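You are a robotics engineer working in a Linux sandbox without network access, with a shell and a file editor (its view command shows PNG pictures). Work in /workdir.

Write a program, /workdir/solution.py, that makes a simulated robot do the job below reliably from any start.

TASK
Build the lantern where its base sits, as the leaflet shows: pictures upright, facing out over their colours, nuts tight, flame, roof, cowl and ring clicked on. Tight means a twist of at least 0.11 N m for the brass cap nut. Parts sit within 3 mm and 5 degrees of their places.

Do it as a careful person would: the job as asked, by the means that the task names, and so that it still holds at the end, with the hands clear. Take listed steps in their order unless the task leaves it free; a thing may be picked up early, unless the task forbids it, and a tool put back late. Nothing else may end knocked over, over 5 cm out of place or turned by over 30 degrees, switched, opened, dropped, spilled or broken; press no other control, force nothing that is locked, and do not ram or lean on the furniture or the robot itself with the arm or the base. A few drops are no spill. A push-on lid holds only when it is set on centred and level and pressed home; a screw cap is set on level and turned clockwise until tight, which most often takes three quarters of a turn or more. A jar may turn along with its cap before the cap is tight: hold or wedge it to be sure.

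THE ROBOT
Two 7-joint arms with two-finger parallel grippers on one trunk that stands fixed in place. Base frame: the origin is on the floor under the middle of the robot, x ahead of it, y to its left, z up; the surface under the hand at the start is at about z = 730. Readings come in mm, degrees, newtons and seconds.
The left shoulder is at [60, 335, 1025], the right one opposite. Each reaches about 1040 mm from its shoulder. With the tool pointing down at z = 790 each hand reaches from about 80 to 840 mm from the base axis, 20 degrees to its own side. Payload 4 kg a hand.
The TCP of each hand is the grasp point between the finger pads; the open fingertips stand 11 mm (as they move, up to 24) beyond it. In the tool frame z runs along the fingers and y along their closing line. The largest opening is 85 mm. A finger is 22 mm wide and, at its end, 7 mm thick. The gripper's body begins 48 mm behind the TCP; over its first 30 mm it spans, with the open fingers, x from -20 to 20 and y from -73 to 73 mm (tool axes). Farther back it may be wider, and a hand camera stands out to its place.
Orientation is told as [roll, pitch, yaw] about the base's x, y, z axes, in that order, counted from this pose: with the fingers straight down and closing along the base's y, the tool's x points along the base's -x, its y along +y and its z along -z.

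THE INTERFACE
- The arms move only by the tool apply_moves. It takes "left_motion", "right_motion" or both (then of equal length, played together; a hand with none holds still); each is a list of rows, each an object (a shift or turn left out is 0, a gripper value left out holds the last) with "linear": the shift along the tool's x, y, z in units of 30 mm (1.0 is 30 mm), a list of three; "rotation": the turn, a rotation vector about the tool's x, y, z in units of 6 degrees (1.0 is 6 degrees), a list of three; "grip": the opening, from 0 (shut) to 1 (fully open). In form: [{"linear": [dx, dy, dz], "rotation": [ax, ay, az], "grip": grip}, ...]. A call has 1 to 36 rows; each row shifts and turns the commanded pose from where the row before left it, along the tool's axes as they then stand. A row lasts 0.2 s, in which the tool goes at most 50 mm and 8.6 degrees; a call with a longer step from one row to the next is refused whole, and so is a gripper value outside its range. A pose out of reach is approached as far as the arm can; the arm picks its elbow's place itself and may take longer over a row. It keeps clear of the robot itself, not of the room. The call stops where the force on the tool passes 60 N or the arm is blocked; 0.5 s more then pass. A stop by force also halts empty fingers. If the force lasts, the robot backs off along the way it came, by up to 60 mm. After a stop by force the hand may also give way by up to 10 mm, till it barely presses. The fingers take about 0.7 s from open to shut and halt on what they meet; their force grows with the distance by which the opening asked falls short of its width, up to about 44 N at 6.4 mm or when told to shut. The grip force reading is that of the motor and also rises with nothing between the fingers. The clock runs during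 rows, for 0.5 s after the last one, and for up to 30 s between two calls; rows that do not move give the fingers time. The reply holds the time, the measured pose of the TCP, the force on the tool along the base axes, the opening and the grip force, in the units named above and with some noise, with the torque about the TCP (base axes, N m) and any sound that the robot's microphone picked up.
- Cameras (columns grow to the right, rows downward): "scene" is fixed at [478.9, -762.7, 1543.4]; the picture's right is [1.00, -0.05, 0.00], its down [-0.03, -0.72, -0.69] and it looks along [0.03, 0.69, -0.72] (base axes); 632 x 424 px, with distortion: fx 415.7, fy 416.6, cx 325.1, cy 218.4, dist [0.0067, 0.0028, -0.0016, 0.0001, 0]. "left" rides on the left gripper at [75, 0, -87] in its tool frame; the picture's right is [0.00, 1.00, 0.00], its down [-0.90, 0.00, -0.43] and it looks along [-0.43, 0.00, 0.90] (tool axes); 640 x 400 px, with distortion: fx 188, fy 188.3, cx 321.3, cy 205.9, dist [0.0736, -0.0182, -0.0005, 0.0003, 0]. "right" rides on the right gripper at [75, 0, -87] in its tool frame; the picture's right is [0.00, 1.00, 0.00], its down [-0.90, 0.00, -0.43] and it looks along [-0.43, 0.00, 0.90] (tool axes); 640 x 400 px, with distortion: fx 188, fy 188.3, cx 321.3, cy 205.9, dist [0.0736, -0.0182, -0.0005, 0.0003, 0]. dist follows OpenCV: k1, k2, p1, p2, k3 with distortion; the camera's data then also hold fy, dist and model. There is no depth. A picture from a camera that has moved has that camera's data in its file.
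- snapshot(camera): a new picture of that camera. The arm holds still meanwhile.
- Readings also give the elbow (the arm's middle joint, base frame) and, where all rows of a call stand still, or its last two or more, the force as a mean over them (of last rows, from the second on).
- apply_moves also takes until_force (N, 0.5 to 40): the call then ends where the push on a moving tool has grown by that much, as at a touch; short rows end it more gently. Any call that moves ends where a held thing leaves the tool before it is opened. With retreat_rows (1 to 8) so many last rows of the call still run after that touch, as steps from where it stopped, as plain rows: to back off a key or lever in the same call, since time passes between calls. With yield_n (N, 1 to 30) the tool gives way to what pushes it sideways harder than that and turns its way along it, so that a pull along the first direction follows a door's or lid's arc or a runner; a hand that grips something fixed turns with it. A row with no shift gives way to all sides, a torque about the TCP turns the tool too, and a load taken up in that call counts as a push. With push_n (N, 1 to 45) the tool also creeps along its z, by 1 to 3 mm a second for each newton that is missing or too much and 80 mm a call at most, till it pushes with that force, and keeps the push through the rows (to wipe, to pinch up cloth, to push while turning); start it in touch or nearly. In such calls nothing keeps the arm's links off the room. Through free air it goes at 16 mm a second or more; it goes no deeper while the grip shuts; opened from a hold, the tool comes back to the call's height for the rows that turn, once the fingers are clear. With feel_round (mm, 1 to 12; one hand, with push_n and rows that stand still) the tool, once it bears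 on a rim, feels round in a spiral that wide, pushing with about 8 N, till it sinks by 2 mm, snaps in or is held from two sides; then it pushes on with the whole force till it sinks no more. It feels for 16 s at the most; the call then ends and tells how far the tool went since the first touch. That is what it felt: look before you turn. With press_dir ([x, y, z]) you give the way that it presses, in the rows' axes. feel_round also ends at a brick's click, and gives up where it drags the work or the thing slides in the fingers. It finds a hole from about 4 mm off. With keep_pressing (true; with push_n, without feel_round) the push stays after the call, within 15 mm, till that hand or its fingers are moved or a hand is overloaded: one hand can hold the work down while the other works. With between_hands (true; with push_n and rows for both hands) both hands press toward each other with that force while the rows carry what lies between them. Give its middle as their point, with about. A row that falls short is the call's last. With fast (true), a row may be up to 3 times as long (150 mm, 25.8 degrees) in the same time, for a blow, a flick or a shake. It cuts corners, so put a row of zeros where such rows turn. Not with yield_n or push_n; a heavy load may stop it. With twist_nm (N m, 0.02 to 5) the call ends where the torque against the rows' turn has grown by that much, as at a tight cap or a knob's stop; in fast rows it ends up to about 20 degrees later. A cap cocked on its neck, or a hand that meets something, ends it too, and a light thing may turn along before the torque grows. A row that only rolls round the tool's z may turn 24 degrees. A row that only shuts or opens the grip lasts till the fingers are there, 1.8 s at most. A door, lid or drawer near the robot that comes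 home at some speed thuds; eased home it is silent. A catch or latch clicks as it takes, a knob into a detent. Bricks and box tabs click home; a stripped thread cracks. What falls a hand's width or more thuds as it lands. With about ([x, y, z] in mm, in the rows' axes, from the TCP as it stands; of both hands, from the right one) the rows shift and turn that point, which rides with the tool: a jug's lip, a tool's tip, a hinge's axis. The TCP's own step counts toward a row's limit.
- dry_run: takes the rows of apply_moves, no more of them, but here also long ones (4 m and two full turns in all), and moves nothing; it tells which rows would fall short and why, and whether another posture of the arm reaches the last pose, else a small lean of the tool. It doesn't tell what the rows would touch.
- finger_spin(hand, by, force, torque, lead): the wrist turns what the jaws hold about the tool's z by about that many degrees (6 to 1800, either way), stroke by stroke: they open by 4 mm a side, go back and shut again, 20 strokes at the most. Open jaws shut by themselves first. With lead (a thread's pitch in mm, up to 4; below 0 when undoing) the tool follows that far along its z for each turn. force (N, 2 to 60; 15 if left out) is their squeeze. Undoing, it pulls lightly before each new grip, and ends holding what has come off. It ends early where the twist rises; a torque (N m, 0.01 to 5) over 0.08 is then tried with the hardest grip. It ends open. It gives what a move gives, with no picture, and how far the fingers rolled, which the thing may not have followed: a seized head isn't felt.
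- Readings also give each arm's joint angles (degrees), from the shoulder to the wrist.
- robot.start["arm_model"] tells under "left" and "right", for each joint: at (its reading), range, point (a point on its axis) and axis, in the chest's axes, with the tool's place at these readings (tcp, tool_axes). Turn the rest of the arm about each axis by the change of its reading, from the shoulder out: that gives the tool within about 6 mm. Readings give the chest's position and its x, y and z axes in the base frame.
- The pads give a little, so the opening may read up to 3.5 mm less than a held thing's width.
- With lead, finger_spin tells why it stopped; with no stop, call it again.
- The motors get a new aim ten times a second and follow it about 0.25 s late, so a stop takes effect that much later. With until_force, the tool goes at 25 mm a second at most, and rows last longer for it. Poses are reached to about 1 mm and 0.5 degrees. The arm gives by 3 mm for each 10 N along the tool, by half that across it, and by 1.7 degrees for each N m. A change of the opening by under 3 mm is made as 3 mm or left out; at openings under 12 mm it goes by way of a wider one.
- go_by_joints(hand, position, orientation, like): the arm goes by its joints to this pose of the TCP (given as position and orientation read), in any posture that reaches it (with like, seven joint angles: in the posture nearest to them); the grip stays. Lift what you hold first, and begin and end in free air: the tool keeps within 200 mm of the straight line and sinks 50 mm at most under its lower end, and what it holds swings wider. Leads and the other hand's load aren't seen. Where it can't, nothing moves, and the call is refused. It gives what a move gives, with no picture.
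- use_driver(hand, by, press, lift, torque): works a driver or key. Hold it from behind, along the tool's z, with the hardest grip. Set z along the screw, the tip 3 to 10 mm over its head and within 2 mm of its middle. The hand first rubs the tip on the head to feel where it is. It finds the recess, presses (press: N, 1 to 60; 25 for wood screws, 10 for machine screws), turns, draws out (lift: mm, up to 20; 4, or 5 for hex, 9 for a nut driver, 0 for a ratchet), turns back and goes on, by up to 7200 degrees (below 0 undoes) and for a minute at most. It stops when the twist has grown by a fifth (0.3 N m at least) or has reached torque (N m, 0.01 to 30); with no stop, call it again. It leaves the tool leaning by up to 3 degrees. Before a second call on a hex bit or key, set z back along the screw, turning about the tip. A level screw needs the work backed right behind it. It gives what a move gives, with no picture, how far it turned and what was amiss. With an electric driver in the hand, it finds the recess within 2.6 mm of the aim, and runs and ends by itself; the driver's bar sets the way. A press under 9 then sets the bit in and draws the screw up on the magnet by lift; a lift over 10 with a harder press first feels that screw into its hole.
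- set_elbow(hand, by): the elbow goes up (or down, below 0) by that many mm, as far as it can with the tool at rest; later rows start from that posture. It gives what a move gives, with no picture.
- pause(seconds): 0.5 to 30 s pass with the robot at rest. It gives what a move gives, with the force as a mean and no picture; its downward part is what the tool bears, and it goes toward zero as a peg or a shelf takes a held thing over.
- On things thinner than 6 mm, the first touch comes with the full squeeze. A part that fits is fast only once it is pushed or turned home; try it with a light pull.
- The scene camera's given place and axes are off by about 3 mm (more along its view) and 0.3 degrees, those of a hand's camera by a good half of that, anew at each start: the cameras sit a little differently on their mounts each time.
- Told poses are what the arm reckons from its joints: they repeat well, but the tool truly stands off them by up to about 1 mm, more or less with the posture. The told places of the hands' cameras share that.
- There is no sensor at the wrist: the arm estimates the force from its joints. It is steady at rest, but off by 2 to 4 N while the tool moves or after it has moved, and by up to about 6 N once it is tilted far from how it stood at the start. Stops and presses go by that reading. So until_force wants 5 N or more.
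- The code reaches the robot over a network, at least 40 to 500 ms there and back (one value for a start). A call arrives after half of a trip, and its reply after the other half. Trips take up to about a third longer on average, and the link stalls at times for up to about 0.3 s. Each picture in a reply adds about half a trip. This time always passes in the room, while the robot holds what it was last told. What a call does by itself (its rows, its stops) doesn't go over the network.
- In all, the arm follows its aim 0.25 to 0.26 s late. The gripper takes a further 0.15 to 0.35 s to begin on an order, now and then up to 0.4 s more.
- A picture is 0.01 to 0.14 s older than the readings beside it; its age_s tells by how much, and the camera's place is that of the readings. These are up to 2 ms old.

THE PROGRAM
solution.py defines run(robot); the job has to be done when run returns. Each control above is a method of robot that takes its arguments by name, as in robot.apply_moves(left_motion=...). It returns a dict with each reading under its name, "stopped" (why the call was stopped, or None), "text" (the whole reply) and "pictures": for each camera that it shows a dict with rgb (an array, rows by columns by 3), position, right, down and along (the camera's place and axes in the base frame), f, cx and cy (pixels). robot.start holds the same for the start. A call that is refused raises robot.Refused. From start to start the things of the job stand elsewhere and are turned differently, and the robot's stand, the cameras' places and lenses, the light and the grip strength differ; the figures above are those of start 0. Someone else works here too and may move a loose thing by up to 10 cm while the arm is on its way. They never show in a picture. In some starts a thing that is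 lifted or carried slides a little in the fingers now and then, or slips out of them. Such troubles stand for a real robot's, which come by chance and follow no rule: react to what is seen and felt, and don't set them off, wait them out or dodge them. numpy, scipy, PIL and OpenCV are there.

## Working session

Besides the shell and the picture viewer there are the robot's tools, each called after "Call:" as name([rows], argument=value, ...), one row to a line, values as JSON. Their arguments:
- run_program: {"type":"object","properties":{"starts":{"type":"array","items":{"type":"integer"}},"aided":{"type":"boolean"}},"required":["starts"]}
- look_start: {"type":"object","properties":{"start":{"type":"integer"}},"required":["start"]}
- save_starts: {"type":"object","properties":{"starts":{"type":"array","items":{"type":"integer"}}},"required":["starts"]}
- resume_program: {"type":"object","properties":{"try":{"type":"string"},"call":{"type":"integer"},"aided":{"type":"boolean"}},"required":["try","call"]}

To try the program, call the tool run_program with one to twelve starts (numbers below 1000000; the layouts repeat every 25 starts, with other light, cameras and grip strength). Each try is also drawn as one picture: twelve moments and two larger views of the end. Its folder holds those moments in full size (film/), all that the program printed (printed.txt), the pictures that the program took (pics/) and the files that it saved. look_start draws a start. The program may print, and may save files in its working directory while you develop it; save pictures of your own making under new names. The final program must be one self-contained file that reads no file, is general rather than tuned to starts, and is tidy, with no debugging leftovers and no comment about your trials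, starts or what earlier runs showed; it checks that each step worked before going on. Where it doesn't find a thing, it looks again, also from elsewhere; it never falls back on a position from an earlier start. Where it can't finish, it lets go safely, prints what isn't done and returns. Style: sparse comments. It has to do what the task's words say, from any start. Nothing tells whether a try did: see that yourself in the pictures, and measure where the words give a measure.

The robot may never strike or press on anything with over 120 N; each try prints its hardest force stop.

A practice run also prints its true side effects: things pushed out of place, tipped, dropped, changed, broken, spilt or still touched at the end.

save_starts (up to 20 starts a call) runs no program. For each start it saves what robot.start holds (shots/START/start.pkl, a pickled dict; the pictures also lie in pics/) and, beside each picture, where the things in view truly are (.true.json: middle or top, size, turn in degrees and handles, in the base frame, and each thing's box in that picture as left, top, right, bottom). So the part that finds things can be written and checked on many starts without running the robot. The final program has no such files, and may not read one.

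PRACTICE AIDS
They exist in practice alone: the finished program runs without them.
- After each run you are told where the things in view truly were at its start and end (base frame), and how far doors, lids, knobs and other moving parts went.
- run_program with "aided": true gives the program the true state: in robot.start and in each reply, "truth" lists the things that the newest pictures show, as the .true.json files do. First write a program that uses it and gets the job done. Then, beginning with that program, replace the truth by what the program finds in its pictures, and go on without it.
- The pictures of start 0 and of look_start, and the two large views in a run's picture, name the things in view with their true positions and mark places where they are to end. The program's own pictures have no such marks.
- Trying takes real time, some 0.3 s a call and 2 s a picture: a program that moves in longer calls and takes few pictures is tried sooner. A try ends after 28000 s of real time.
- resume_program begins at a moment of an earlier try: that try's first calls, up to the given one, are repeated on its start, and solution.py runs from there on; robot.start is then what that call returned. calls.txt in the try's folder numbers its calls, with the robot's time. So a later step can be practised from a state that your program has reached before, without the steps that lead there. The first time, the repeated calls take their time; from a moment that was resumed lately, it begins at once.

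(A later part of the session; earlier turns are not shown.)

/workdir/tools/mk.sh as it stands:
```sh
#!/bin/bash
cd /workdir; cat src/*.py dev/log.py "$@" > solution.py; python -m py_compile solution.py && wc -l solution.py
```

```bash
cd /workdir && cat src/f_arm.py src/g_plan.py
```

```text
# ---------------------------------------------------------------- an arm

UPPER_ARM, FOREARM, WRIST = 420.8, 314.4, 309.5


class Mishap(Exception):
    """A step went wrong in a way that another try may mend."""


class Slipped(Mishap):
    """The held part has left the fingers."""


class Lost(Exception):
    """The job cannot be finished."""


def tool_pose(position, yaw, lean=0):
    """Fingers down with the camera looking along `yaw`; a positive lean brings the camera on top."""
    return shift(position) @ turn(yaw * Z) @ turn(lean * Y) @ DOWN


def raised(pose, height):
    return shift(height * Z) @ pose


def withdrawn(tool, distance):
    """The tool pose moved up as steeply as the plane of its pads allows."""
    return shift(distance * unit(Z - tool[2, 1] * tool[:3, 1])) @ tool


def straight(a, b, step):
    """Poses from a, left out, to b."""
    count = max(1, int(np.ceil(np.divide(apart(a, b), (step, 8.4)).max())))
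    move, spin = b[:3, 3] - a[:3, 3], rotation_vector(inverse(a) @ b)
    return [shift(move * k / count) @ a @ turn(spin * k / count) for k in range(1, count + 1)]


class Arm:
    def __init__(self, robot, side):
        self.robot, self.side, self.reply = robot, side, robot.start
        in_chest = self.reply['arm_model'][side]['point'][1]
        self.shoulder = np.dot(in_chest, self.reply['chest axes']) + self.reply['chest position']
        self.sign = np.sign(in_chest[1])
        self.bias, self.mount, self.grey = np.zeros(3), np.eye(4), np.zeros(3)
        self.aim = self.pose
        self.part = self.hold = self.width = None
        self.sounds = ''

    @property
    def pose(self):
        pose = shift(self.reply[self.side + '_position'] + self.bias)
        pose[:3, :3] = Rotation.from_euler('xyz', self.reply[self.side + '_orientation'], degrees=True).as_matrix()
        return pose @ DOWN

    @property
    def gap(self):
        return float(np.clip(self.reply[self.side + '_finger_gap'], 0, FULL_GAP))

    @property
    def force(self):
        return np.array(self.reply[self.side + '_contact_force'])

    @property
    def hand(self):
        return Thing(hand_shape(round(self.gap)), self.pose)

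    @property
    def rest(self):
        return tool_pose(self.shoulder + (360, 110 * self.sign, -25), 180, 10)

    def wrist(self, pose):
        return pose[..., :3, 3] - WRIST * pose[..., :3, 2]

    def elbow(self, pose):
        way = self.wrist(pose) - self.shoulder
        stretch = norm(way, axis=-1, keepdims=True)
        along, share = way / stretch, np.minimum((UPPER_ARM ** 2 - FOREARM ** 2 + stretch ** 2) / (2 * stretch), UPPER_ARM)
        return self.shoulder + share * along + np.sqrt(UPPER_ARM ** 2 - share ** 2) * unit(Z - along * along[..., 2:])

    def bones(self, pose):
        joints = [self.shoulder, self.elbow(pose), self.wrist(pose), carry(pose, -160 * Z)]
        return join(outline(joints, 40))[0]

    def posture(self, pose):
        """Stretch of the arm, bend of the wrist and roll of the hand, with the elbow up."""
        wrist = self.wrist(pose)
        forearm = np.einsum('...i,...ij->j...', unit(wrist - self.elbow(pose)), pose[..., :3, :3])
        return norm(wrist - self.shoulder, axis=-1), np.degrees(np.arccos(forearm[2])), bearing(forearm)

    def strain(self, pose):
        """Small in mid-range, 1 at the limit of the arm's joints."""
        stretch, bend, roll = self.posture(pose)
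        return np.abs([(stretch - 515) / 216, (bend - 66) / 45, roll / 156]).max(0) ** 8

    def eased(self, pose):
        """The pose, leaning towards the shoulder as far as it must to be in reach."""
        for _ in range(25):
            stretch, bend, _ = self.posture(pose)
            if stretch < 731 and bend < 112:
                break
            pose = pose @ turn(2 * unit(swing(Z, local(pose, 2 * pose[:3, 3] - self.shoulder))))
        return pose

    def sweep(self, a, b):
        """Poses from a, left out, to b, rolling the way that the wrist can."""
        ends = []
        for pose in a, b:
            lean = swing(-Z, pose[:3, 2])
            yaw = bearing(-(turn(-lean) @ pose)[:3, 0])
            expected = self.posture(pose)[2] + bearing(self.wrist(pose) - self.shoulder) + 180
            ends.append(np.r_[pose[:3, 3], lean, expected + (yaw - expected + 180) % 360 - 180])
        change = ends[1] - ends[0]
        count = int(max(norm(change[:3]) / 34, (norm(change[3:6]) + abs(change[6])) / 8.3)) + 1
        return [self.eased(shift(v[:3]) @ turn(v[3:6]) @ turn(v[6] * Z) @ DOWN)
                for v in np.linspace(*ends, count + 1)[1:]]

    def call(self, control, **arguments):
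        try:
            self.reply = getattr(self.robot, control)(**arguments)
        except self.robot.Refused as refusal:
            raise Mishap(f'the robot refused a move: {refusal}')
        stopped = self.reply['stopped'] or ''
        self.sounds += ''.join(row for row in self.reply['text'].splitlines() if row.startswith('heard'))
        if stopped or control != 'apply_moves':
            self.aim = self.pose
        if self.part:
            self.part.pose = self.pose @ self.hold
            if 'left the tool' in stopped or self.gap < 0.5 * self.width:
                part, self.part, self.aim = self.part, None, self.pose
                raise Slipped(f'the {part.name} slipped out')
        return stopped

    def send(self, rows, **options):
        return self.call('apply_moves', **{self.side + '_motion': rows}, **options)

    def follow(self, poses, gap=None, step=36.0, slack=18, **options):
        """Moves through the poses, setting the gap after the first; tells whether one of the options stopped it."""
        legs = [straight(a, b, step) for a, b in zip([self.aim] + poses, poses)]
        path = sum(legs, [])
        rows = [{'linear': list(local(a, b[:3, 3]) / 30), 'rotation': list(rotation_vector(inverse(a) @ b) / 6)}
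                for a, b in zip([self.aim] + path, path)]
        if gap is not None:
            rows[len(legs[0])]['grip'] = min(gap / FULL_GAP, 1.0)
        for first in range(0, len(rows), 36):
            stopped, end = self.send(rows[first:first + 36], **options), path[first:first + 36][-1]
            if stopped and options:
                return True
            if stopped or np.greater(apart(self.pose, end), (slack, 8)).any():
                self.aim = self.pose
                raise Mishap(f'the {self.side} arm was held up')
            self.aim = end
        return False

    def settle(self, pose, point=(0, 0, 20), within=0.3):
        """Corrects the hand till a point that rides with it is where this pose would have it."""
        for _ in range(4):
            if norm(carry(self.pose, point) - carry(pose, point)) < within and apart(self.pose, pose)[1] < 0.4:
                break
            self.aim = self.pose
            self.follow([pose, pose])
        self.aim = pose

    def feel(self, pose, step, force=7):
        """Goes straight to the pose unless something bears against the hand; tells whether it got there."""
        while True:
            before = self.pose
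            if not self.follow([pose], step=step, until_force=force):
                return True
            if apart(before, self.pose)[0] < 1.2:
                return False
            step = min(step, 1.5) if apart(self.pose, pose)[0] < 30 else step

    def feel_round(self):
        self.send([{}] * 2, push_n=8, press_dir=list(-self.pose[2, :3]), feel_round=3)
        self.aim = self.pose

    def bear_down(self):
        """Presses harder and harder, giving way sideways, till something snaps."""
        start, idle = self.pose, self.force
        while 'snap' not in self.sounds and self.force[2] < 50 and self.pose[2, 3] > start[2, 3] - 8:
            self.follow([shift(*0.2 * (self.force - idle)[:2], -3) @ self.aim] * 2, step=1.5, slack=70)
        self.follow([self.pose], step=8)

    def come_to_rest(self):
        for _ in range(5):
            before = self.pose
            self.send([{}])
            if apart(before, self.pose)[0] < 0.4:
                break

    def set_gap(self, gap):
        self.send([{'grip': min(gap / FULL_GAP, 1.0)}])

    def unfold(self, pose):
        """Goes to the pose with the elbow up, the posture that all plans count on."""
        heading, roll = bearing(self.wrist(pose) - self.shoulder), self.posture(pose)[2]
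        self.call('go_by_joints', hand=self.side, position=list(pose[:3, 3] - self.bias),
                  orientation=list(Rotation.from_matrix((pose @ DOWN)[:3, :3]).as_euler('xyz', degrees=True)),
                  like=[-heading * self.sign, 30, 0, 80, 0, 70, -roll * self.sign])

    def look(self):
        return View(self.robot.snapshot(camera=self.side)['pictures'][self.side], self)


# ---------------------------------------------------------------- planning

ROOMY = 14.0
BOARD_RIM = join(outline([(x, y, BOARD) for x, y in [BOARD_LOW, (BOARD_LOW[0], BOARD_HIGH[1]), BOARD_HIGH,
                                                     (BOARD_HIGH[0], BOARD_LOW[1]), BOARD_LOW]], 5))[0]
LEAFLET_ZONE = carry(turn(-68 * Y), plane((0, -400), (320, 400), 16, 0).reshape(-1, 3)) + TABLE * Z


class Space:
    """Tells how much room a shape has among things."""

    def __init__(self, scene, things):
        self.scene, self.things = scene, things
        self.points = np.vstack([carry(thing.pose, thing.shape.points) for thing in things]
                                + [carry(scene.site, BOARD_RIM), carry(scene.site, LEAFLET_ZONE + scene.depth * X)])

    def room(self, shape, pose, over_floor=0):
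        points = coordinates(pose, self.points)
        near = points[:, (np.abs(points - shape.centre[:, None]) < shape.half[:, None] + 25).all(0)].T
        corners = carry(pose, shape.corners)
        return min(shape.distance(near).min() if len(near) else 25, 25,
                   np.min(corners[:, 2] - self.scene.floor(corners)) + over_floor)

    def passage(self, gap, poses):
        """Least room for a hand at these poses; its fingertips may come close to the floor."""
        least = np.inf
        for pose in poses:
            least = min(least, self.room(hand_shape(round(gap)), pose, 5))
            if least < 1:
                break
        return least

    def route(self, arm, goal, gap):
        """A path that rises, crosses and sinks to the goal with room to spare; the gap changes while it crosses."""
        def least_room(poses, gaps, enough):
            riders = [(hand_shape(g), np.eye(4)) for g in set(np.round(gaps))]
            riders += [(arm.part.shape, arm.hold)] if arm.part else []
            least = np.inf
            for a, b in zip(poses, poses[1:]):
                for pose in straight(a, b, 16):
                    least = min([least] + [self.room(shape, pose @ at) for shape, at in riders])
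                    if least < enough:
                        return least
            return least

        start, best = arm.aim, (0.5, None)
        heights = np.array([start[2, 3], goal[2, 3]])
        for pull, extra in itertools.product((0, 120), (None, 0, 25, 50, 80, 110, 150, 190, 240)):
            lifts = (0, 0) if extra is None else heights.max() + extra - heights
            first, last = (arm.eased(raised(pose, lift)) for pose, lift in zip((start, goal), lifts))
            across = arm.sweep(first, last)
            if pull:
                middle = shift(-pull * X) @ across[len(across) // 2]
                across = arm.sweep(first, middle) + arm.sweep(middle, last)
            room = least_room([first] + across, (arm.gap, gap), best[0])
            if room > best[0] and least_room([start, first], [arm.gap], 0) > 0 < least_room([goal, last], [gap], 0):
                waiting = [last] * (6 - len(across)) if abs(gap - arm.gap) > 3 else []
                best = room, [first] + across + waiting + [goal, goal]
                if room >= ROOMY:
                    break
        if best[1] is None:
            raise Mishap(f'the {arm.side} hand has no clear way')
        return best[1]

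    def viewpoint(self, arm, targets, through, distance, slant, unlike=(), allowed=lambda pose: True):
        """A pose from which the hand's camera sees the targets, at about this slant and unlike other sight lines."""
        middle, options = np.mean(targets, 0), []
        for yaw, lean, inward, far in itertools.product(range(0, 360, 30), (-20, 0, 20, 40, 60, 75), (2, 22), (1, 1.3, 1.7, 2.3)):
            pose = tool_pose(0 * Z, yaw, lean)
            sight = carry(pose @ turn(-inward * Y), Z)
            eye = middle - far * distance * sight
            pose = shift(eye - carry(pose, CAMERA_AT)) @ pose
            if arm.strain(pose) < 1 and allowed(pose):
                cost = arm.strain(pose) + 3 * far + abs(angle(sight, -Z) - slant) / 20 + apart(arm.aim, pose)[1] / 120
                cost += sum(3 * (sight @ unit(other)) ** 4 for other in unlike)
                options.append((cost, pose, eye))
        best = np.inf, None
        for cost, pose, eye in sorted(options, key=lambda option: option[0]):
            if cost < best[0] and self.room(hand_shape(FULL_GAP), pose) > ROOMY + 4:
                cost += 8 * np.any([thing.hides(eye, targets, 0) for thing in self.things if thing not in through], 0).mean()
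                best = min(best, (cost, pose), key=lambda option: option[0])
        return best[1]


@functools.lru_cache(None)
def attitude_on(pinch, stance, pitch):
    return pinch.stances[stance] @ tool_pose(np.mean(pinch.span) * Z, 0, pitch)


@functools.lru_cache(None)
def grips(kind, pinch, stance, pitch):
    """Tool poses on the part that leave the fingers free to shut, the longest line of contact first."""
    attitude = attitude_on(pinch, stance, pitch)
    across, depth, _ = plane((-21, -15), (21, 27), 1.4, 0).reshape(-1, 3).T[..., None]
    tip = fingertip(pinch.width)
    x, _, z = np.outer(attitude[2, :3], spaced(*pinch.span, 1) - np.mean(pinch.span))
    margins = np.minimum(11 - np.abs(x - across), 16 - np.abs(depth - z - 16))
    worth = np.sum(0.7 * ramp(margins, 0, 4) + 0.3 * ramp(margins, 4, 9), 1)
    order = np.argsort(-worth)[:np.sum(worth > 3)]
    across, depth, worth = across[order], depth[order], worth[order]
    x, y, z = local(attitude, kind.points).T
    beside = np.abs(np.abs(y) - pinch.width / 2 - 12.2) < 10
    fouled = ((np.abs(x[beside] - across) < 13) & (z[beside] < depth + 2)).any(1)
    fouled |= ((np.abs(x - across) < 20) & (z < depth - tip - 44)).any(1)
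    poses = np.tile(attitude, (len(worth), 1, 1))
    poses[:, :3, 3] = carry(attitude, np.c_[across, 0 * across, depth - tip])
    return poses[~fouled], worth[~fouled]


def cramp(room):
    return np.inf if room < 1 else (max(6 - room, 0) / 3) ** 2


def backed(pose, distance):
    return pose @ shift(-distance * Z)


def effort(arm, tools, lift):
    """Cost of working at tool poses and leaving them, endless where the arm cannot."""
    strain = arm.strain(np.array([tools, raised(tools, lift)])).max(0)
    lean, crossing = np.arccos(np.clip(-tools[..., 2, 2], -1, 1)), np.maximum(-arm.sign * arm.wrist(tools)[..., 1], 0)
    return np.where(strain < 1, strain + 0.9 * lean ** 2 + 3 * tools[..., 2, 1] ** 2 + crossing / 150, np.inf)


class Transfer:
    """One way to take a part and bring it to a goal."""

    def __init__(self, arm, grip, width, cost):
        self.arm, self.grip, self.width, self.cost = arm, grip, width, cost
        self.opening = self.goal = None


def possible_grips(scene, arms, part, pinch, step, clear):
    """Grips whose fingertips keep off the floor here and, as `clear` tells, off what lies under the goal."""
    tip = fingertip(pinch.width)
    tips = np.transpose([(x, side * (pinch.width / 2 + out), tip - back, 1) for x in (-11, 11) for side in (-1, 1)
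                         for out, back in [(0, 0), (12, 0), (18, 8)]])
    for stance, pitch in itertools.product(range(len(pinch.stances)), range(-180, 180, step)):
        roughs = backed(part.pose @ pinch.spins @ attitude_on(pinch, stance, pitch), 15)
        handy = (np.abs(roughs[:, 2, 1]) < 0.55) & (roughs[:, 2, 2] < -0.4)
        able = np.transpose([handy & (arm.strain(roughs) < 2) for arm in arms])
        for k in np.flatnonzero(able.any(1)):
            poses, worth = grips(part.shape, pinch, stance, pitch)
            on_part = np.swapaxes(pinch.spins[k] @ poses @ tips, 1, 2)[..., :3]
            corners, approach = carry(part.pose, on_part), roughs[k, :3, 2] @ part.pose[:3, :3]
            room = np.minimum(corners[..., 2] - scene.floor(corners, 2), clear(on_part, approach))
            for index, side in itertools.product(np.flatnonzero(room.min(1) > pinch.clearance)[:1], np.flatnonzero(able[k])):
                grip, lever = pinch.spins[k] @ poses[index], norm(pinch.stances[stance][:2, 3])
                cost = 12 / worth[index] + lever / 25 + effort(arms[side], part.pose @ grip, 25)
                yield Transfer(arms[side], grip, pinch.width, cost)


def plan_transfer(arms, part, goals, space, sunk=0, entry=0, step=9):
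    """The easiest transfer of the part to one of the goals, lowered by `entry` to end `sunk` deep; or None."""
    upright = goals[0][2, 2] > 0.9

    def clear_at_goal(points, approach):
        if upright:
            return points[..., 2] - sunk
        up = goals[np.argmin(goals[:, 2, :3] @ approach), 2, :3]
        return points @ up - np.min(part.shape.corners @ up) - sunk

    best, goals = None, np.array(goals)
    pinches = [part.shape.pinch] if part.pose[2, 2] > 0.7 else part.shape.pinches_lying
    transfers = [way for pinch in pinches for way in possible_grips(space.scene, arms, part, pinch, step, clear_at_goal)]
    for transfer in sorted(transfers, key=lambda option: option.cost):
        arm, tool, bound = transfer.arm, part.pose @ transfer.grip, best.cost if best else 12
        if transfer.cost >= bound:
            break
        ends = goals @ transfer.grip
        level = np.flatnonzero((ends[:, 2, 2] < -0.4) & (np.abs(ends[:, 2, 1]) < np.abs(ends[:, 2, 1]).min() + 0.05))
        rolls = np.abs(arm.posture(ends[level])[2] - arm.posture(tool)[2])
        options = sorted(zip(effort(arm, ends[level], entry + 15) + rolls / 500, level))
        if not options or transfer.cost + options[0][0] >= bound or space.passage(transfer.width + 8, [tool]) < 1:
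            continue
        way = [arm.eased(withdrawn(tool, distance)) for distance in (0, 12, 28, 45)]
        cramped, transfer.opening = min((cramp(space.passage(transfer.width + spare, way)) + cost, transfer.width + spare)
                                        for spare, cost in [(18, 0), (8, 0.5)])
        transfer.cost, taking = bound, transfer.cost + cramped
        for cost, k in options:
            if taking + cost < transfer.cost:
                way = [raised(ends[k], height) for height in np.arange(0, entry + 30, 14)]
                cost += taking + cramp(space.passage(transfer.width + 10, way)) / 4
                if cost < transfer.cost:
                    transfer.cost, transfer.goal, best = cost, goals[k], transfer
    if step > 3 and not (best and best.cost < 5):
        return plan_transfer(arms, part, goals, space, sunk, entry, 3)
    return best


def free_spots(space, near):
    """The most open places on either half of the board, away from tall things above all."""
    spots = []
    for side in -1, 1:
        grid = carry(space.scene.site, plane((BOARD_LOW[0] + 55, 0), (30, 320), 12, BOARD).reshape(-1, 3) * (1, side, 1))
        offsets = space.points[space.points[:, 2] > grid[0, 2] + 2][::6] - grid[:, None]
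        gaps = norm(offsets[..., :2], axis=2)
        worth = (4 * np.minimum(gaps.min(1), 60) + np.minimum((gaps - offsets[..., 2]).min(1), 75)
                 - norm(grid - near, axis=1) / 20)
        for _ in range(2):
            index = np.argmax(worth)
            if gaps[index].min() > 38:
                spots.append((worth[index], grid[index]))
            worth[norm(grid - grid[index], axis=1) < 60] = -np.inf
    return [spot for _, spot in sorted(spots, key=lambda spot: -spot[0])]


def plan_detour(arms, part, space):
    """A transfer to an open place: upright if that is easy, or else lying crosswise, which is easy to stand up."""
    kind, spots, options = part.shape, free_spots(space, part.centre), [(np.inf, None)]
    upright = [turn(yaw * Z) for yaw in range(0, 360, 30)]
    crosswise = [turn(yaw * Z) @ turn(tilt * X) @ repeat for yaw in (-25, 0, 25, 155, 180, 205)
                 for tilt in kind.tilts[1:2] for repeat in kind.repeats]
    elsewhere = [spot for spot in spots if norm(spot - part.centre) > 45][:1 if part.detours else None]
    for attitudes, places, drop, bother in (upright, spots, 0, 0), (upright, spots, 3.5, 1.2), (crosswise, elsewhere, 1.5, 4.5 + 2 * part.detours):
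        if attitudes and places and bother + 1 < options[0][0]:
            poses = [space.scene.laid(kind, attitude, places[0]) for attitude in attitudes]
            goals = [shift(place - places[0] + drop * Z) @ pose for place in places for pose in poses]
            if transfer := plan_transfer(arms, part, goals, space, -drop):
                options = sorted(options + [(transfer.cost + bother, transfer)], key=lambda option: option[0])
    return options[0][1]
```

```bash
cd /workdir && cat src/h_build.py; cat dev/log.py
```

```text
# ---------------------------------------------------------------- building

TABLE_HEIGHT = 730.0
# Places of the left hand over the base, with yaw and lean; the right hand mirrors them.
CALIBRATION_TOUR = [((-10, 70, 180), 90, 10), ((-85, 10, 180), 180, 0), ((-20, 0, 180), 180, 25), ((-20, -40, 180), 270, -25)]
SURVEY_TOURS = {'left': [((-190, 110, 180), 90, 0), ((-200, 260, 180), 90, 10), ((-100, 400, 180), 120, 15),
                         ((60, 240, 190), 180, 30), ((80, 60, 190), 180, 35)],
                'right': [((80, -130, 180), 180, 35), ((30, -450, 160), 180, 20), ((-130, -450, 160), 180, 10),
                          ((-190, -300, 160), 270, 0), ((-190, -130, 170), 270, 0)]}
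SEARCH_ORDER = (FRAME, ROOF, POST, CUP, COWL, BATTERY, FLAME, BODY, RING, NUT)
SEARCH_OFFSETS = [(0, 0, 0), (50, 60, -10), (-30, -70, 0)]
RETRY_OFFSETS = [(0, 0), (0, 0), (0, 0.7), (0, -0.7), (1, 0), (-1, 0), (0, 1.4), (0, -1.4)]


class Builder:
    def __init__(self, robot):
        self.robot = robot
        self.arms = [Arm(robot, 'left'), Arm(robot, 'right')]
        self.scene = None

    def other(self, arm):
        return self.arms[arm is self.arms[0]]

    def space(self, arm):
        return Space(self.scene, self.scene.known(arm.part) + [self.other(arm).hand])

    def move(self, arm, goal, gap=None):
        arm.follow(self.space(arm).route(arm, goal, gap or arm.gap), gap)

    def park(self, arm):
        if apart(arm.aim, arm.rest)[0] > 20:
            self.move(arm, arm.rest)

    def look_from(self, arm, pose):
        self.move(arm, arm.eased(pose), FULL_GAP)
        return arm.look()

    # ------------------------------------------------------------ looking

    def find_site(self):
        for ahead, aside in (420, -120), (340, 40), (520, -60):
            for arm in self.arms:
                arm.unfold(tool_pose(arm.shoulder + (ahead, aside * arm.sign, -10), 180, 15))
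            views = [arm.look() for arm in self.arms]
            site = find_base(views, TABLE_HEIGHT - TABLE)
            if site is not None:
                return site
        raise Mishap('the base is not in sight')

    def calibrate(self, arm):
        self.park(self.other(arm))
        for rise in 0, 15, 30:
            middle = self.scene.site[:3, 3] + rise * Z
            views = [self.look_from(arm, tool_pose(middle + np.multiply(place, (1, arm.sign, 1)), yaw * arm.sign, lean))
                     for place, yaw, lean in CALIBRATION_TOUR]
            guesses = [self.scene.site, find_base(views[1:3], self.scene.site[2, 3])]
            arm.mount, site, support = max((calibrate(views, guess) for guess in guesses if guess is not None),
                                           key=lambda result: result[2])
            if support > 0.55:
                board = carry(site, plane(BOARD_LOW, BOARD_HIGH, 10, BOARD))
                arm.grey = np.median(np.vstack([sample(v.tint, v.project(board))[v.shows(board)] for v in views]), 0)
                return site, views
        raise Mishap(f'the {arm.side} camera does not make out the base')

    def tour(self, arm, offset=0, extra=()):
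        self.park(self.other(arm))
        views = []
        for place, yaw, lean in [*SURVEY_TOURS[arm.side], *extra]:
            pose = tool_pose(carry(self.scene.site, place) + offset, yaw, lean)
            while self.space(arm).room(hand_shape(FULL_GAP), arm.eased(pose)) < ROOMY:
                pose = shift(-10, 0, 15) @ pose
            views.append(self.look_from(arm, pose))
        return views

    def survey(self):
        """Finds the base, calibrates both cameras on it and finds the parts."""
        self.scene, views, sites = Scene(self.find_site()), [], []
        for arm in self.arms:
            site, seen = self.calibrate(arm)
            sites.append(site)
            views += seen + self.tour(arm)
        site = shift(np.mean(sites, 0)[:3, 3]) @ turn(bearing(np.mean(sites, 0)[:3, 0]) * Z)
        for arm, own in zip(self.arms, sites):
            arm.bias = site[:3, 3] - own[:3, 3]
            arm.aim = arm.pose
        self.scene = Scene(site)
        for offset in SEARCH_OFFSETS[::-1]:
            if self.scene.sort_panels(views):
                break
            views += self.tour(self.arms[0], offset)
        else:
            raise Mishap('the pictures on the panels cannot be made out')
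        self.discover(views)

    def discover(self, views):
        for kind in SEARCH_ORDER:
            missing = [part for part in self.scene.parts if part.shape is kind and part.pose is None]
            if missing:
                self.scene.discover(missing, views)

    def search(self, part):
        for offset in SEARCH_OFFSETS:
            views = []
            for arm in self.arms:
                views += self.tour(arm, offset, [((x, 50 * arm.sign, 210), 180, lean) for x, lean in [(-190, 10), (20, 30)]])
            self.discover(views)
            if part.pose is not None:
                return
        raise Lost(f'the {part.name} is nowhere in sight')

    def inspect(self, part):
        """Close pictures of a part from different sides."""
        targets, views = circle(0.6 * part.shape.radius, part.centre, 99)[0], []
        for arm in sorted(self.arms, key=lambda arm: norm(arm.shoulder - part.centre)):
            for slant in (45, 45, 10)[:3 - len(views)]:
                self.park(self.other(arm))
                pose = self.space(arm).viewpoint(arm, targets, [part], 100 + part.shape.radius, slant,
                                                 [part.centre - view.eye for view in views])
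                if pose is not None:
                    views.append(self.look_from(arm, pose))
        if not views:
            raise Mishap(f'no camera gets near the {part.name}')
        return views

    def locate(self, part):
        """Makes sure of a loose part's pose, searching for it if it is not where it was."""
        for _ in range(3):
            if part.pose is None:
                self.search(part)
            views, spot = self.inspect(part), part.centre
            score, pose = self.scene.recognise(part, views, spot)
            if score < 0.62 and len(part.shape.tilts) > 1:
                score, pose = self.scene.recognise(part, views, spot, thorough=True)
            if score > 0.42:
                flipped = part.shape is PANEL and pose[:3, 1] @ part.pose[:3, 1] < 0
                part.pose = pose @ QUARTERS[2 * flipped]
                return
            part.pose = None
            self.scene.discover([part], views)
        raise Mishap(f'the {part.name} cannot be made out')

    def sight(self, arm, helper):
        """Measures the held part and its mates in the same pictures; returns its seat as the mates truly stand."""
        arm.come_to_rest()
        part, views = arm.part, [hand.look() for hand in (arm, helper) if hand]
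        things = self.scene.known(None, part.seat[:3, 3], 200) + [Thing(finger_shape(round(arm.gap)), arm.pose)]
        for view in views:
            self.scene.anchor(view, part.mates, things)
        for mate in part.mates:
            mate.pose = fit(mate.shape, mate.seat, views, (0.8, 0.8, 0.4, 0.5, 0.5, 2.5), 2.5,
                            others=[thing for thing in things if thing is not mate])[0]
        tool, others = shift(views[0].offset) @ arm.pose, [thing for thing in things if thing is not part]
        pads = tool_pose(carry(tool, (fingertip(arm.gap) - 10) * Z), bearing(tool[:3, 1]) - 90)
        part.pose = fit_held(part.shape, tool @ arm.hold, views, pads, others)
        arm.hold = inverse(tool) @ part.pose
        part.pose = arm.pose @ arm.hold
        return shift(-views[0].offset) @ true_seat(part)

    # ------------------------------------------------------------ handling

    def plan(self, part, things=None):
        """A transfer of the part straight to its seat, or None."""
        if part.pose[2, 2] < 0.8:
            return None
        space = Space(self.scene, things or self.scene.known(part))
        goals = [part.seat @ repeat for repeat in part.shape.repeats]
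        return plan_transfer(self.arms, part, goals, space, part.sunk, part.entry)

    def pick(self, part, transfer):
        arm, kind = transfer.arm, part.shape
        self.park(self.other(arm))
        ready = arm.eased(withdrawn(part.pose @ transfer.grip, 45))
        self.move(arm, ready, transfer.opening)
        view, others, part.certain = arm.look(), self.scene.known(part, part.centre, 150), False
        if len(visible_edges(view, kind, part.pose, others)[0]) > 30:
            pose, support = fit(kind, part.pose, [view], (2, 2, 0.2, 0.5, 0.5, 3), 3.5, others=others)
            if support < 0.2:
                raise Mishap(f'the {part.name} has moved')
            part.pose = pose
        part.origin, tool = part.pose, part.pose @ transfer.grip
        arm.follow([withdrawn(tool, 28)], step=10)
        if not self.take_hold(arm, tool, transfer.width):
            arm.set_gap(transfer.opening)
            arm.follow([ready], step=15)
            raise Mishap(f'the fingers missed the {part.name}')
        missed = local(arm.pose, tool[:3, 3]) * (1, 0, 1)
        arm.part, arm.hold = part, shift(missed) @ inverse(transfer.grip)
        self.lift(arm)

    def take_hold(self, arm, tool, width):
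        """Feels down to the tool pose and shuts the fingers; tells whether they hold something of this width."""
        arm.width = width
        if arm.feel(withdrawn(tool, 3), 8):
            arm.follow([tool])
            arm.settle(tool, within=0.7)
            arm.set_gap(0)
        return abs(arm.gap - width) < min(2.5, width / 2)

    def lift(self, arm):
        """Draws the held part straight up, clear of its stand or its seat."""
        part, tool = arm.part, arm.aim
        across, up = np.split(local(part.seat, part.pose[:3, 3]), [2])
        height = max(part.entry + 5 - up[0], 5) if norm(across) < 10 else 25
        if norm(across) < 10 and not arm.feel(raised(tool, height), 5, 12):
            raise Mishap(f'the {part.name} is stuck')
        arm.follow([withdrawn(tool, height), arm.eased(withdrawn(tool, height + 20))], step=12)

    def release(self, arm):
        arm.part = None
        arm.set_gap(arm.width + 10)
        arm.follow([arm.eased(withdrawn(arm.aim, height)) for height in (20, 45)], step=12)

    def put_down(self, arm, goal):
        tool = goal @ inverse(arm.hold)
        self.move(arm, arm.eased(raised(tool, 42)))
        if arm.feel(raised(tool, 4), 5):
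            arm.feel(raised(tool, -0.5), 1)
        arm.follow([arm.pose])
        self.release(arm)

    def post_helper(self, arm):
        """Brings the free hand's camera to where it sees the held part and its mates from the side."""
        helper, part = self.other(arm), arm.part
        wide, _, high = part.shape.corners.max(0)
        targets = carry(part.pose, [(x * wide, 0, z) for x in (-0.8, 0, 0.8) for z in (-20, 0, high / 3, high / 1.5)])
        lowered = Thing(arm.hand.shape, part.seat @ inverse(arm.hold))
        space = Space(self.scene, self.scene.known() + [arm.hand, lowered])
        bones = cKDTree(np.vstack([arm.bones(arm.pose), arm.bones(lowered.pose)]))
        unlike = [part.centre - carry(arm.pose, CAMERA_AT)] + [part.seat[:3, 0]] * 4 * (part.shape is PANEL)
        pose = space.viewpoint(helper, targets, [part, lowered], 110 + 0.6 * part.shape.radius, 65, unlike,
                               lambda pose: bones.query(helper.bones(pose))[0].min() > 160)
        try:
            if pose is not None:
                helper.follow(space.route(helper, pose, FULL_GAP), FULL_GAP)
                return helper
        except Mishap:
            self.park(helper)
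        return None

    def lower(self, arm, seat):
        """Slides the held part down to its seat; returns how far above that it stops."""
        mouth = max(arm.part.entry - 17, -2)
        for height, step in (mouth, 1.2), (min(mouth, 10), 5), (-2, 1.5):
            descent = (arm.aim @ arm.hold)[2, 3] - seat[2, 3] - height
            if descent > 0.5 and not arm.feel(raised(arm.aim, -descent), step):
                break
        return arm.part.pose[2, 3] - seat[2, 3]

    def insert(self, arm):
        part = arm.part

        def over(seat, height):
            return raised(seat, part.entry + height) @ inverse(arm.hold)

        self.move(arm, arm.eased(over(true_seat(part), 25)))
        helper = self.post_helper(arm)
        for offset in RETRY_OFFSETS:
            seat = self.sight(arm, helper)
            aimed = over(seat @ shift(*offset, 0), 2.5)
            arm.feel(aimed, 5)
            arm.settle(aimed, arm.hold[:3, 3])
            proud = self.lower(arm, seat)
            if proud > 3 and part.shape is not PANEL:
                arm.feel_round()
                proud = self.lower(arm, seat)
            if 3 < proud < 25:
                proud = self.lower(arm, self.sight(arm, helper))
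            if proud < (25 if part.shape is PANEL else 3.5):
                self.release(arm)
                return self.confirm(part, [hand.look() for hand in (arm, helper) if hand])
            arm.feel(raised(arm.pose, max(part.entry + 7 - proud, 7)), 5, 12)
        raise Mishap(f'the {part.name} does not go home')

    def confirm(self, part, views):
        """Checks in pictures that a part that was let go sits in its seat."""
        others = self.scene.known(part, part.centre, 200) + [arm.hand for arm in self.arms[:0]]
        part.pose, support = fit(part.shape, part.seat, views, (1.5, 1.5, 2, 1.5, 1.5, 3), 4, others=others)
        part.pose, part.placed = part.seat, True

    def grip_seated(self, part, width, height):
        """Grips a seated part with the fingertips at this height on it, as upright as an arm can; returns that arm."""
        options = []
        for arm, lean in itertools.product(self.arms, range(-20, 21)):
            tools = part.pose @ part.shape.repeats @ backed(tool_pose((height + abs(lean) / 5) * Z, 0, lean), fingertip(width))
            costs = abs(lean) + effort(arm, tools, 3) + np.abs(arm.posture(tools)[2]) / 200
            options.append((costs.min(), arm, tools[costs.argmin()]))
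        _, arm, tool = min(options, key=lambda option: option[0])
        self.park(self.other(arm))
        self.move(arm, arm.eased(raised(tool, 45)), width + 12)
        arm.follow([arm.eased(raised(tool, 25))], step=10)
        if not self.take_hold(arm, tool, width):
            self.release(arm)
            part.placed = False
            raise Mishap(f'the {part.name} is not in its seat')
        return arm

    def press(self, part):
        if not any('snap' in arm.sounds for arm in self.arms):
            arm = self.grip_seated(part, part.knob[0], part.knob[1] + 1.5)
            arm.bear_down()
            self.release(arm)
            if 'snap' not in arm.sounds:
                part.placed = False
                raise Mishap(f'the {part.name} did not click')
        for arm in self.arms:
            arm.sounds = ''

    def tighten(self, nut):
        arm = self.grip_seated(nut, NUT.pinch.width, 3)
        for _ in range(7):
            arm.call('finger_spin', hand=arm.side, by=1500, force=20, torque=0.16, lead=PITCH / 2)
            slipped_at = re.findall(r'at about ([\d.]+) N m', arm.reply['text'])
            tight = 'rose to the torque' in arm.reply['text'] or any(float(twist) >= 0.13 for twist in slipped_at)
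            if tight or arm.gap < arm.width:
                break
        self.release(arm)
        nut.pose = raised(nut.seat, -THREAD)
        if not tight:
            raise Mishap('a cap nut does not get tight')

    def recover(self):
        """Puts back what a hand still holds and brings both hands clear."""
        for arm in sorted(self.arms, key=lambda arm: arm.part is not None):
            if arm.part:
                self.lift(arm)
                self.put_down(arm, arm.part.origin)
            try:
                self.park(arm)
            except Mishap:
                arm.feel(arm.eased(raised(backed(arm.aim, 30), 30)), 5, 15)
                self.park(arm)

    def fallen(self, part):
        """Where to look first for a part that has slipped out."""
        for pose in part.origin, part.seat:
            if norm((part.centre - carry(pose, part.shape.centre))[:2]) < 15:
                return pose
        return self.scene.laid(part.shape, shift(-part.pose[:3, 3]) @ part.pose, part.centre)

    def set_aside(self, part):
        transfer = plan_detour(self.arms, part, Space(self.scene, self.scene.known(part)))
        if not transfer:
            raise Mishap(f'the {part.name} cannot be reached')
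        self.pick(part, transfer)
        self.put_down(transfer.arm, transfer.goal)

    def clear_ahead(self, part):
        """Moves a part out while it can be had, if the lantern would hem it in by the time it is due."""
        index = self.scene.parts.index(part)
        built = [Thing(earlier.shape, earlier.seat) for earlier in self.scene.parts[:index]]
        things = self.scene.jig + built + [later for later in self.scene.parts[index + 1:] if later.pose is not None]
        def ease(among):
            transfer = self.plan(part, among) or plan_detour(self.arms, part, Space(self.scene, among))
            return -transfer.cost if transfer else -99

        if part.pose is not None and apart(part.pose, self.scene.site)[0] < 220 and (later := ease(things)) < -6.5:
            if ease(self.scene.known(part)) > later + 1:
                self.locate(part)
                if plan_detour(self.arms, part, Space(self.scene, self.scene.known(part))):
                    self.set_aside(part)

    def install(self, part):
        while not part.placed:
            if not part.certain:
                self.locate(part)
            if not part.knob and any(np.less(apart(part.pose, part.seat @ r), (2, 8)).all() for r in part.shape.repeats):
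                part.placed = True
            elif transfer := self.plan(part):
                part.seat = transfer.goal
                self.pick(part, transfer)
                self.insert(transfer.arm)
            elif part.detours < 6:
                part.detours += 1
                self.set_aside(part)
            else:
                raise Lost(f'the {part.name} offers no grip')
        if part.shape is NUT:
            self.tighten(part)
        part.done = True

    def persist(self, step, part, tries=6):
        for attempt in range(tries):
            try:
                if attempt:
                    self.recover()
                return step(part)
            except Mishap as mishap:
                print(f'Trouble: {mishap}.')
                if isinstance(mishap, Slipped):
                    part.pose = self.fallen(part)
        raise Lost(f'the {part.name} could not be fitted')

    def build(self):
        self.survey()
        parts = self.scene.parts
        for previous, part in zip(parts[-1:] + parts, parts):
            if part.shape in (CUP, POST, PANEL) and previous.shape is not part.shape:
                for late in parts:
                    if late.shape in (NUT, COWL, RING):
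                        self.persist(self.clear_ahead, late)
            self.persist(self.install, part)
        self.recover()


def true_seat(part):
    """The part's seat, moved as its mates stand off theirs where it meets them."""
    if not part.mates:
        return part.seat
    mouth = raised(part.seat, part.entry)
    nominal = np.array([np.clip(local(mouth, mate.seat[:3, 3]), -46, 46) * X for mate in part.mates])
    actual = np.array([carry(inverse(mouth) @ mate.pose @ inverse(mate.seat) @ mouth, point)
                       for mate, point in zip(part.mates, nominal)])
    skew = np.degrees(actual[:, 1] @ nominal[:, 0] / (nominal[:, 0] @ nominal[:, 0] + 1))
    return part.seat @ shift(*actual.mean(0)[:2], 0) @ turn(skew * Z)


def run(robot):
    builder = Builder(robot)
    try:
        builder.build()
    except (Mishap, Lost) as trouble:
        print(f'Stopped: {trouble}.')


# ================================================================ development logging (not in the final program)
import os, pickle, time, traceback, sys
np.set_printoptions(precision=1, suppress=True, linewidth=200)
_T0 = time.time(); _LOG = open('log.txt', 'w'); _say = print
_START = int(os.getcwd().split('start')[-1]) if 'start' in os.getcwd() else -1
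_S = {'b': None, 'n': 0, 't': 0, 'stack': [], 'truth': []}
def print(*a):
    _say('%6.1f' % _S['t'], *a, file=_LOG, flush=True)
_KN = {id(v): k for k, v in list(globals().items()) if isinstance(v, Kind)}
def _pz(pose): return '%s t%.1f@%.0f' % (pose[:3, 3], angle(pose[:3, 2], Z), bearing(pose[:3, 2]))
def _truth(part):
    tt = [t for t in _S['truth'] or [] if part.name in t['name'] and 'centre' in t]
    if not tt or part.pose is None: return ''
    t = min(tt, key=lambda t: norm(t['centre'] - part.centre))
    return 'TRUE-est %s tilt %s/%.1f yaw %s' % (t['centre'] - part.centre, t.get('tilt'), angle(part.pose[:3, 2], Z), t.get('yaw'))
_call = Arm.call
class _Stop(BaseException): pass
LIMIT, REAL = 3600, 7000
def _logged_call(self, control, **k):
    before = self.reply
    if _S['t'] > LIMIT or time.time() - _T0 > REAL: raise _Stop()
    try:
        return _call(self, control, **k)
    finally:
        r, h = self.reply, self.side
        if r is not before:
            old, _S['t'], _S['truth'] = _S['truth'] or [], r['time'], r.get('truth')
            held = [a.part.name for a in _S['b'].arms if a.part]
            for a, b in zip(old, _S['truth'] or []):
                if a['name'] == b['name'] and not any(n in a['name'] for n in held) and norm(np.subtract(a['centre'], b['centre'])) > 4: print('MOVED', a['name'], a['centre'], b['centre'], b.get('tilt'), '/'.join(_S['stack']))
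            ex = [l for l in r['text'].split('\n') if l and not l.startswith(('time', 'left_', 'right_', 'chest', 'left joints', 'right joints'))]
            rows = k.get(h + '_motion', [])
            o = {a: b for a, b in k.items() if a not in (h + '_motion', 'press_dir', 'position', 'orientation', 'like', 'hand')}
            print('   ', h[0], '/'.join(_S['stack'][-1:]), len(rows) or control, o or '', self.pose[:3, 3], np.array(r[h + '_orientation']), 'F', np.array(r[h + '_contact_force']),
                  'M', r[h + '_moment'], 'g', r[h + '_finger_gap'], r[h + '_grasp_force'], 'q', np.round(r[h + '_joint angles']).astype(int), *ex)
Arm.call = _logged_call
def _look(self):
    r = self.robot.snapshot(camera=self.side); p = dict(r['pictures'][self.side]); v = View(p, self)
    _S['truth'] = r.get('truth'); _S['n'] += 1; v.n = _S['n']; sc = _S['b'].scene
    p['rgb'] = cv2.imencode('.png', p['rgb'], [cv2.IMWRITE_PNG_COMPRESSION, 1])[1]
    os.makedirs('v', exist_ok=True)
    pickle.dump(dict(picture=p, side=self.side, pose=self.pose, gap=self.gap, bias=self.bias, mount=self.mount, grey=self.grey, truth=r.get('truth'), tag=list(_S['stack']),
                     site=sc and sc.site, poses=sc and [q.pose for q in sc.parts], seats=sc and [q.seat for q in sc.parts], time=_S['t'],
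                     arms=[(a.pose, a.gap, a.part and sc.parts.index(a.part), a.hold) for a in _S['b'].arms]), open('v/%d.pkl' % v.n, 'wb'))
    print('    look', v.n, self.side[0], '/'.join(_S['stack']))
    return v
Arm.look = _look
_fit = fit
def fit(shape, pose, views, *a, **k):
    out = _fit(shape, pose, views, *a, **k)
    if _S['stack'] and _S['stack'][-1] not in ('recognise', 'held'):
        print('  fit', _KN.get(id(shape)), [v.n for v in views], 'sup %.2f' % out[1], 'd', out[0][:3, 3] - pose[:3, 3], 'rot', rotation_vector(out[0] @ inverse(pose)), '->', _pz(out[0]), 'off', *[v.offset for v in views if v.offset.any()])
        pickle.dump((_KN.get(id(shape)), [(v.n, v.pose) for v in views], pose, out, list(_S['stack'])), open('fits.pkl', 'ab'))
    return out
_held = fit_held
def fit_held(shape, pose, views, *a):
    _S['stack'].append('held'); t0 = time.process_time()
    try: out = _held(shape, pose, views, *a)
    finally: _S['stack'].pop()
    sup = _fit(shape, out, views, [0.01] * 6, 1, others=a[1])[1]
    print('  held', _KN.get(id(shape)), [v.n for v in views], 'sup %.2f' % sup, 'd', out[:3, 3] - pose[:3, 3], 'rot', rotation_vector(out @ inverse(pose)), 'off', *[v.offset for v in views], 'cpu %.0f' % (time.process_time() - t0))
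    pickle.dump((_KN.get(id(shape)), [(v.n, v.pose) for v in views], pose, (out, sup), list(_S['stack'])), open('fits.pkl', 'ab'))
    return out
def _wrap(cls, name, after=None):
    if not hasattr(cls, name): return
    f = getattr(cls, name)
    def g(self, *a, **k):
        _S['stack'].append(name); t0 = time.process_time()
        try:
            out = f(self, *a, **k)
        finally:
            _S['stack'].pop()
        if after: after(self, out, time.process_time() - t0, *a, **k)
        return out
    setattr(cls, name, g)
def _rec(self, out, dt, part, views, spot, *a, **k):
    print('  recognise', part.name, [v.n for v in views], spot, k or '', 'score %.2f' % out[0], carry(out[1], part.shape.centre), 'tilt %.0f' % angle(out[1][:3, 2], Z), 'cpu %.0f' % dt)
    pickle.dump((_KN.get(id(part.shape)), [(v.n, v.pose) for v in views], spot, out[::-1], _S['stack'] + ['recognise']), open('fits.pkl', 'ab'))
def _surv(self, out, dt):
    print('SITE', _pz(self.scene.site), 'yaw %.2f' % bearing(self.scene.site[:3, 0]), [(a.bias, a.mount[:3, 3]) for a in self.arms], 'cpu %.0f' % dt)
    pickle.dump([p.pose for p in self.scene.parts], open('found.pkl', 'wb'))
    for p in self.scene.parts: print('FOUND', p.name, None if p.pose is None else '%s %.0f' % (p.centre, angle(p.pose[:3, 2], Z)))
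def _pick(self, out, dt, part, t):
    print('PICKED', part.name, t.arm.side, 'cost %.1f' % t.cost, 'open', t.opening, 'lean %.0f->%.0f' % (angle((part.origin @ t.grip)[:3, 2], -Z), angle((t.goal @ t.grip)[:3, 2], -Z)), _truth(part))
def _sight(self, out, dt, arm, *a, **k):
    print('SIGHT', arm.part.name, 'part', _pz(arm.part.pose), 'seat', _pz(out), 'yaw %.1f/%.1f' % (bearing(arm.part.pose[:3, 0]), bearing(out[:3, 0])), _truth(arm.part))
_wrap(Scene, 'recognise', _rec); _wrap(Builder, 'survey', _surv); _wrap(Builder, 'pick', _pick); _wrap(Builder, 'sight', _sight)
_wrap(Builder, 'locate', lambda s, o, dt, part, *a: print('LOCATED', part.name, part.centre, 'cpu %.0f' % dt, _truth(part)))
_wrap(Builder, 'lower', lambda s, o, dt, arm, *a: print('LOWERED', arm.part.name, 'proud %.1f' % o, _truth(arm.part)))
_wrap(Builder, 'install', lambda s, o, dt, part: print('DONE', part.name, 'real %d' % (time.time() - _T0), _truth(part)))
_wrap(Arm, 'bear_down')
for _n in 'calibrate tour search inspect release put_down post_helper insert tighten recover set_aside park move lift confirm press grip_seated'.split(): _wrap(Builder, _n)
_persist = Builder.persist
TRIES = 4
def _go_on(self, step, part, **k):
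    try:
        return _persist(self, step, part, TRIES)
    except Exception as e:
        print('GAVE UP', part.name, e if isinstance(e, (Mishap, Lost)) else traceback.format_exc()); _say('GAVE UP', part.name)
        _S['fails'] = _S.get('fails', 0) + 1
        if _S['fails'] > GO_ON: raise _Stop()
        try: self.recover()
        except Mishap as m:
            print('recover failed', m)
            for a in self.arms:
                a.part = None; a.aim = a.pose; a.set_gap(a.gap + 12); a.follow([a.eased(raised(a.aim, max(0, 1000 - a.aim[2, 3])))])
GO_ON = 4
Builder.persist = _go_on
_init = Builder.__init__
def _new(self, robot):
    _S['b'] = self; _init(self, robot)
Builder.__init__ = _new
_run = run
def run(robot):
    try: _run(robot)
    except _Stop: _say('GUARD')
    except Exception as e:
        print(traceback.format_exc()); _say('CRASH', repr(e)[:100])
```

```bash
cd /workdir && tools/mk.sh && OMP_NUM_THREADS=1 python tools/smoke.py 8 2>&1 | tail -3
```

```text
1878 solution.py
20
sim 1305 calls 442 pics 161
```

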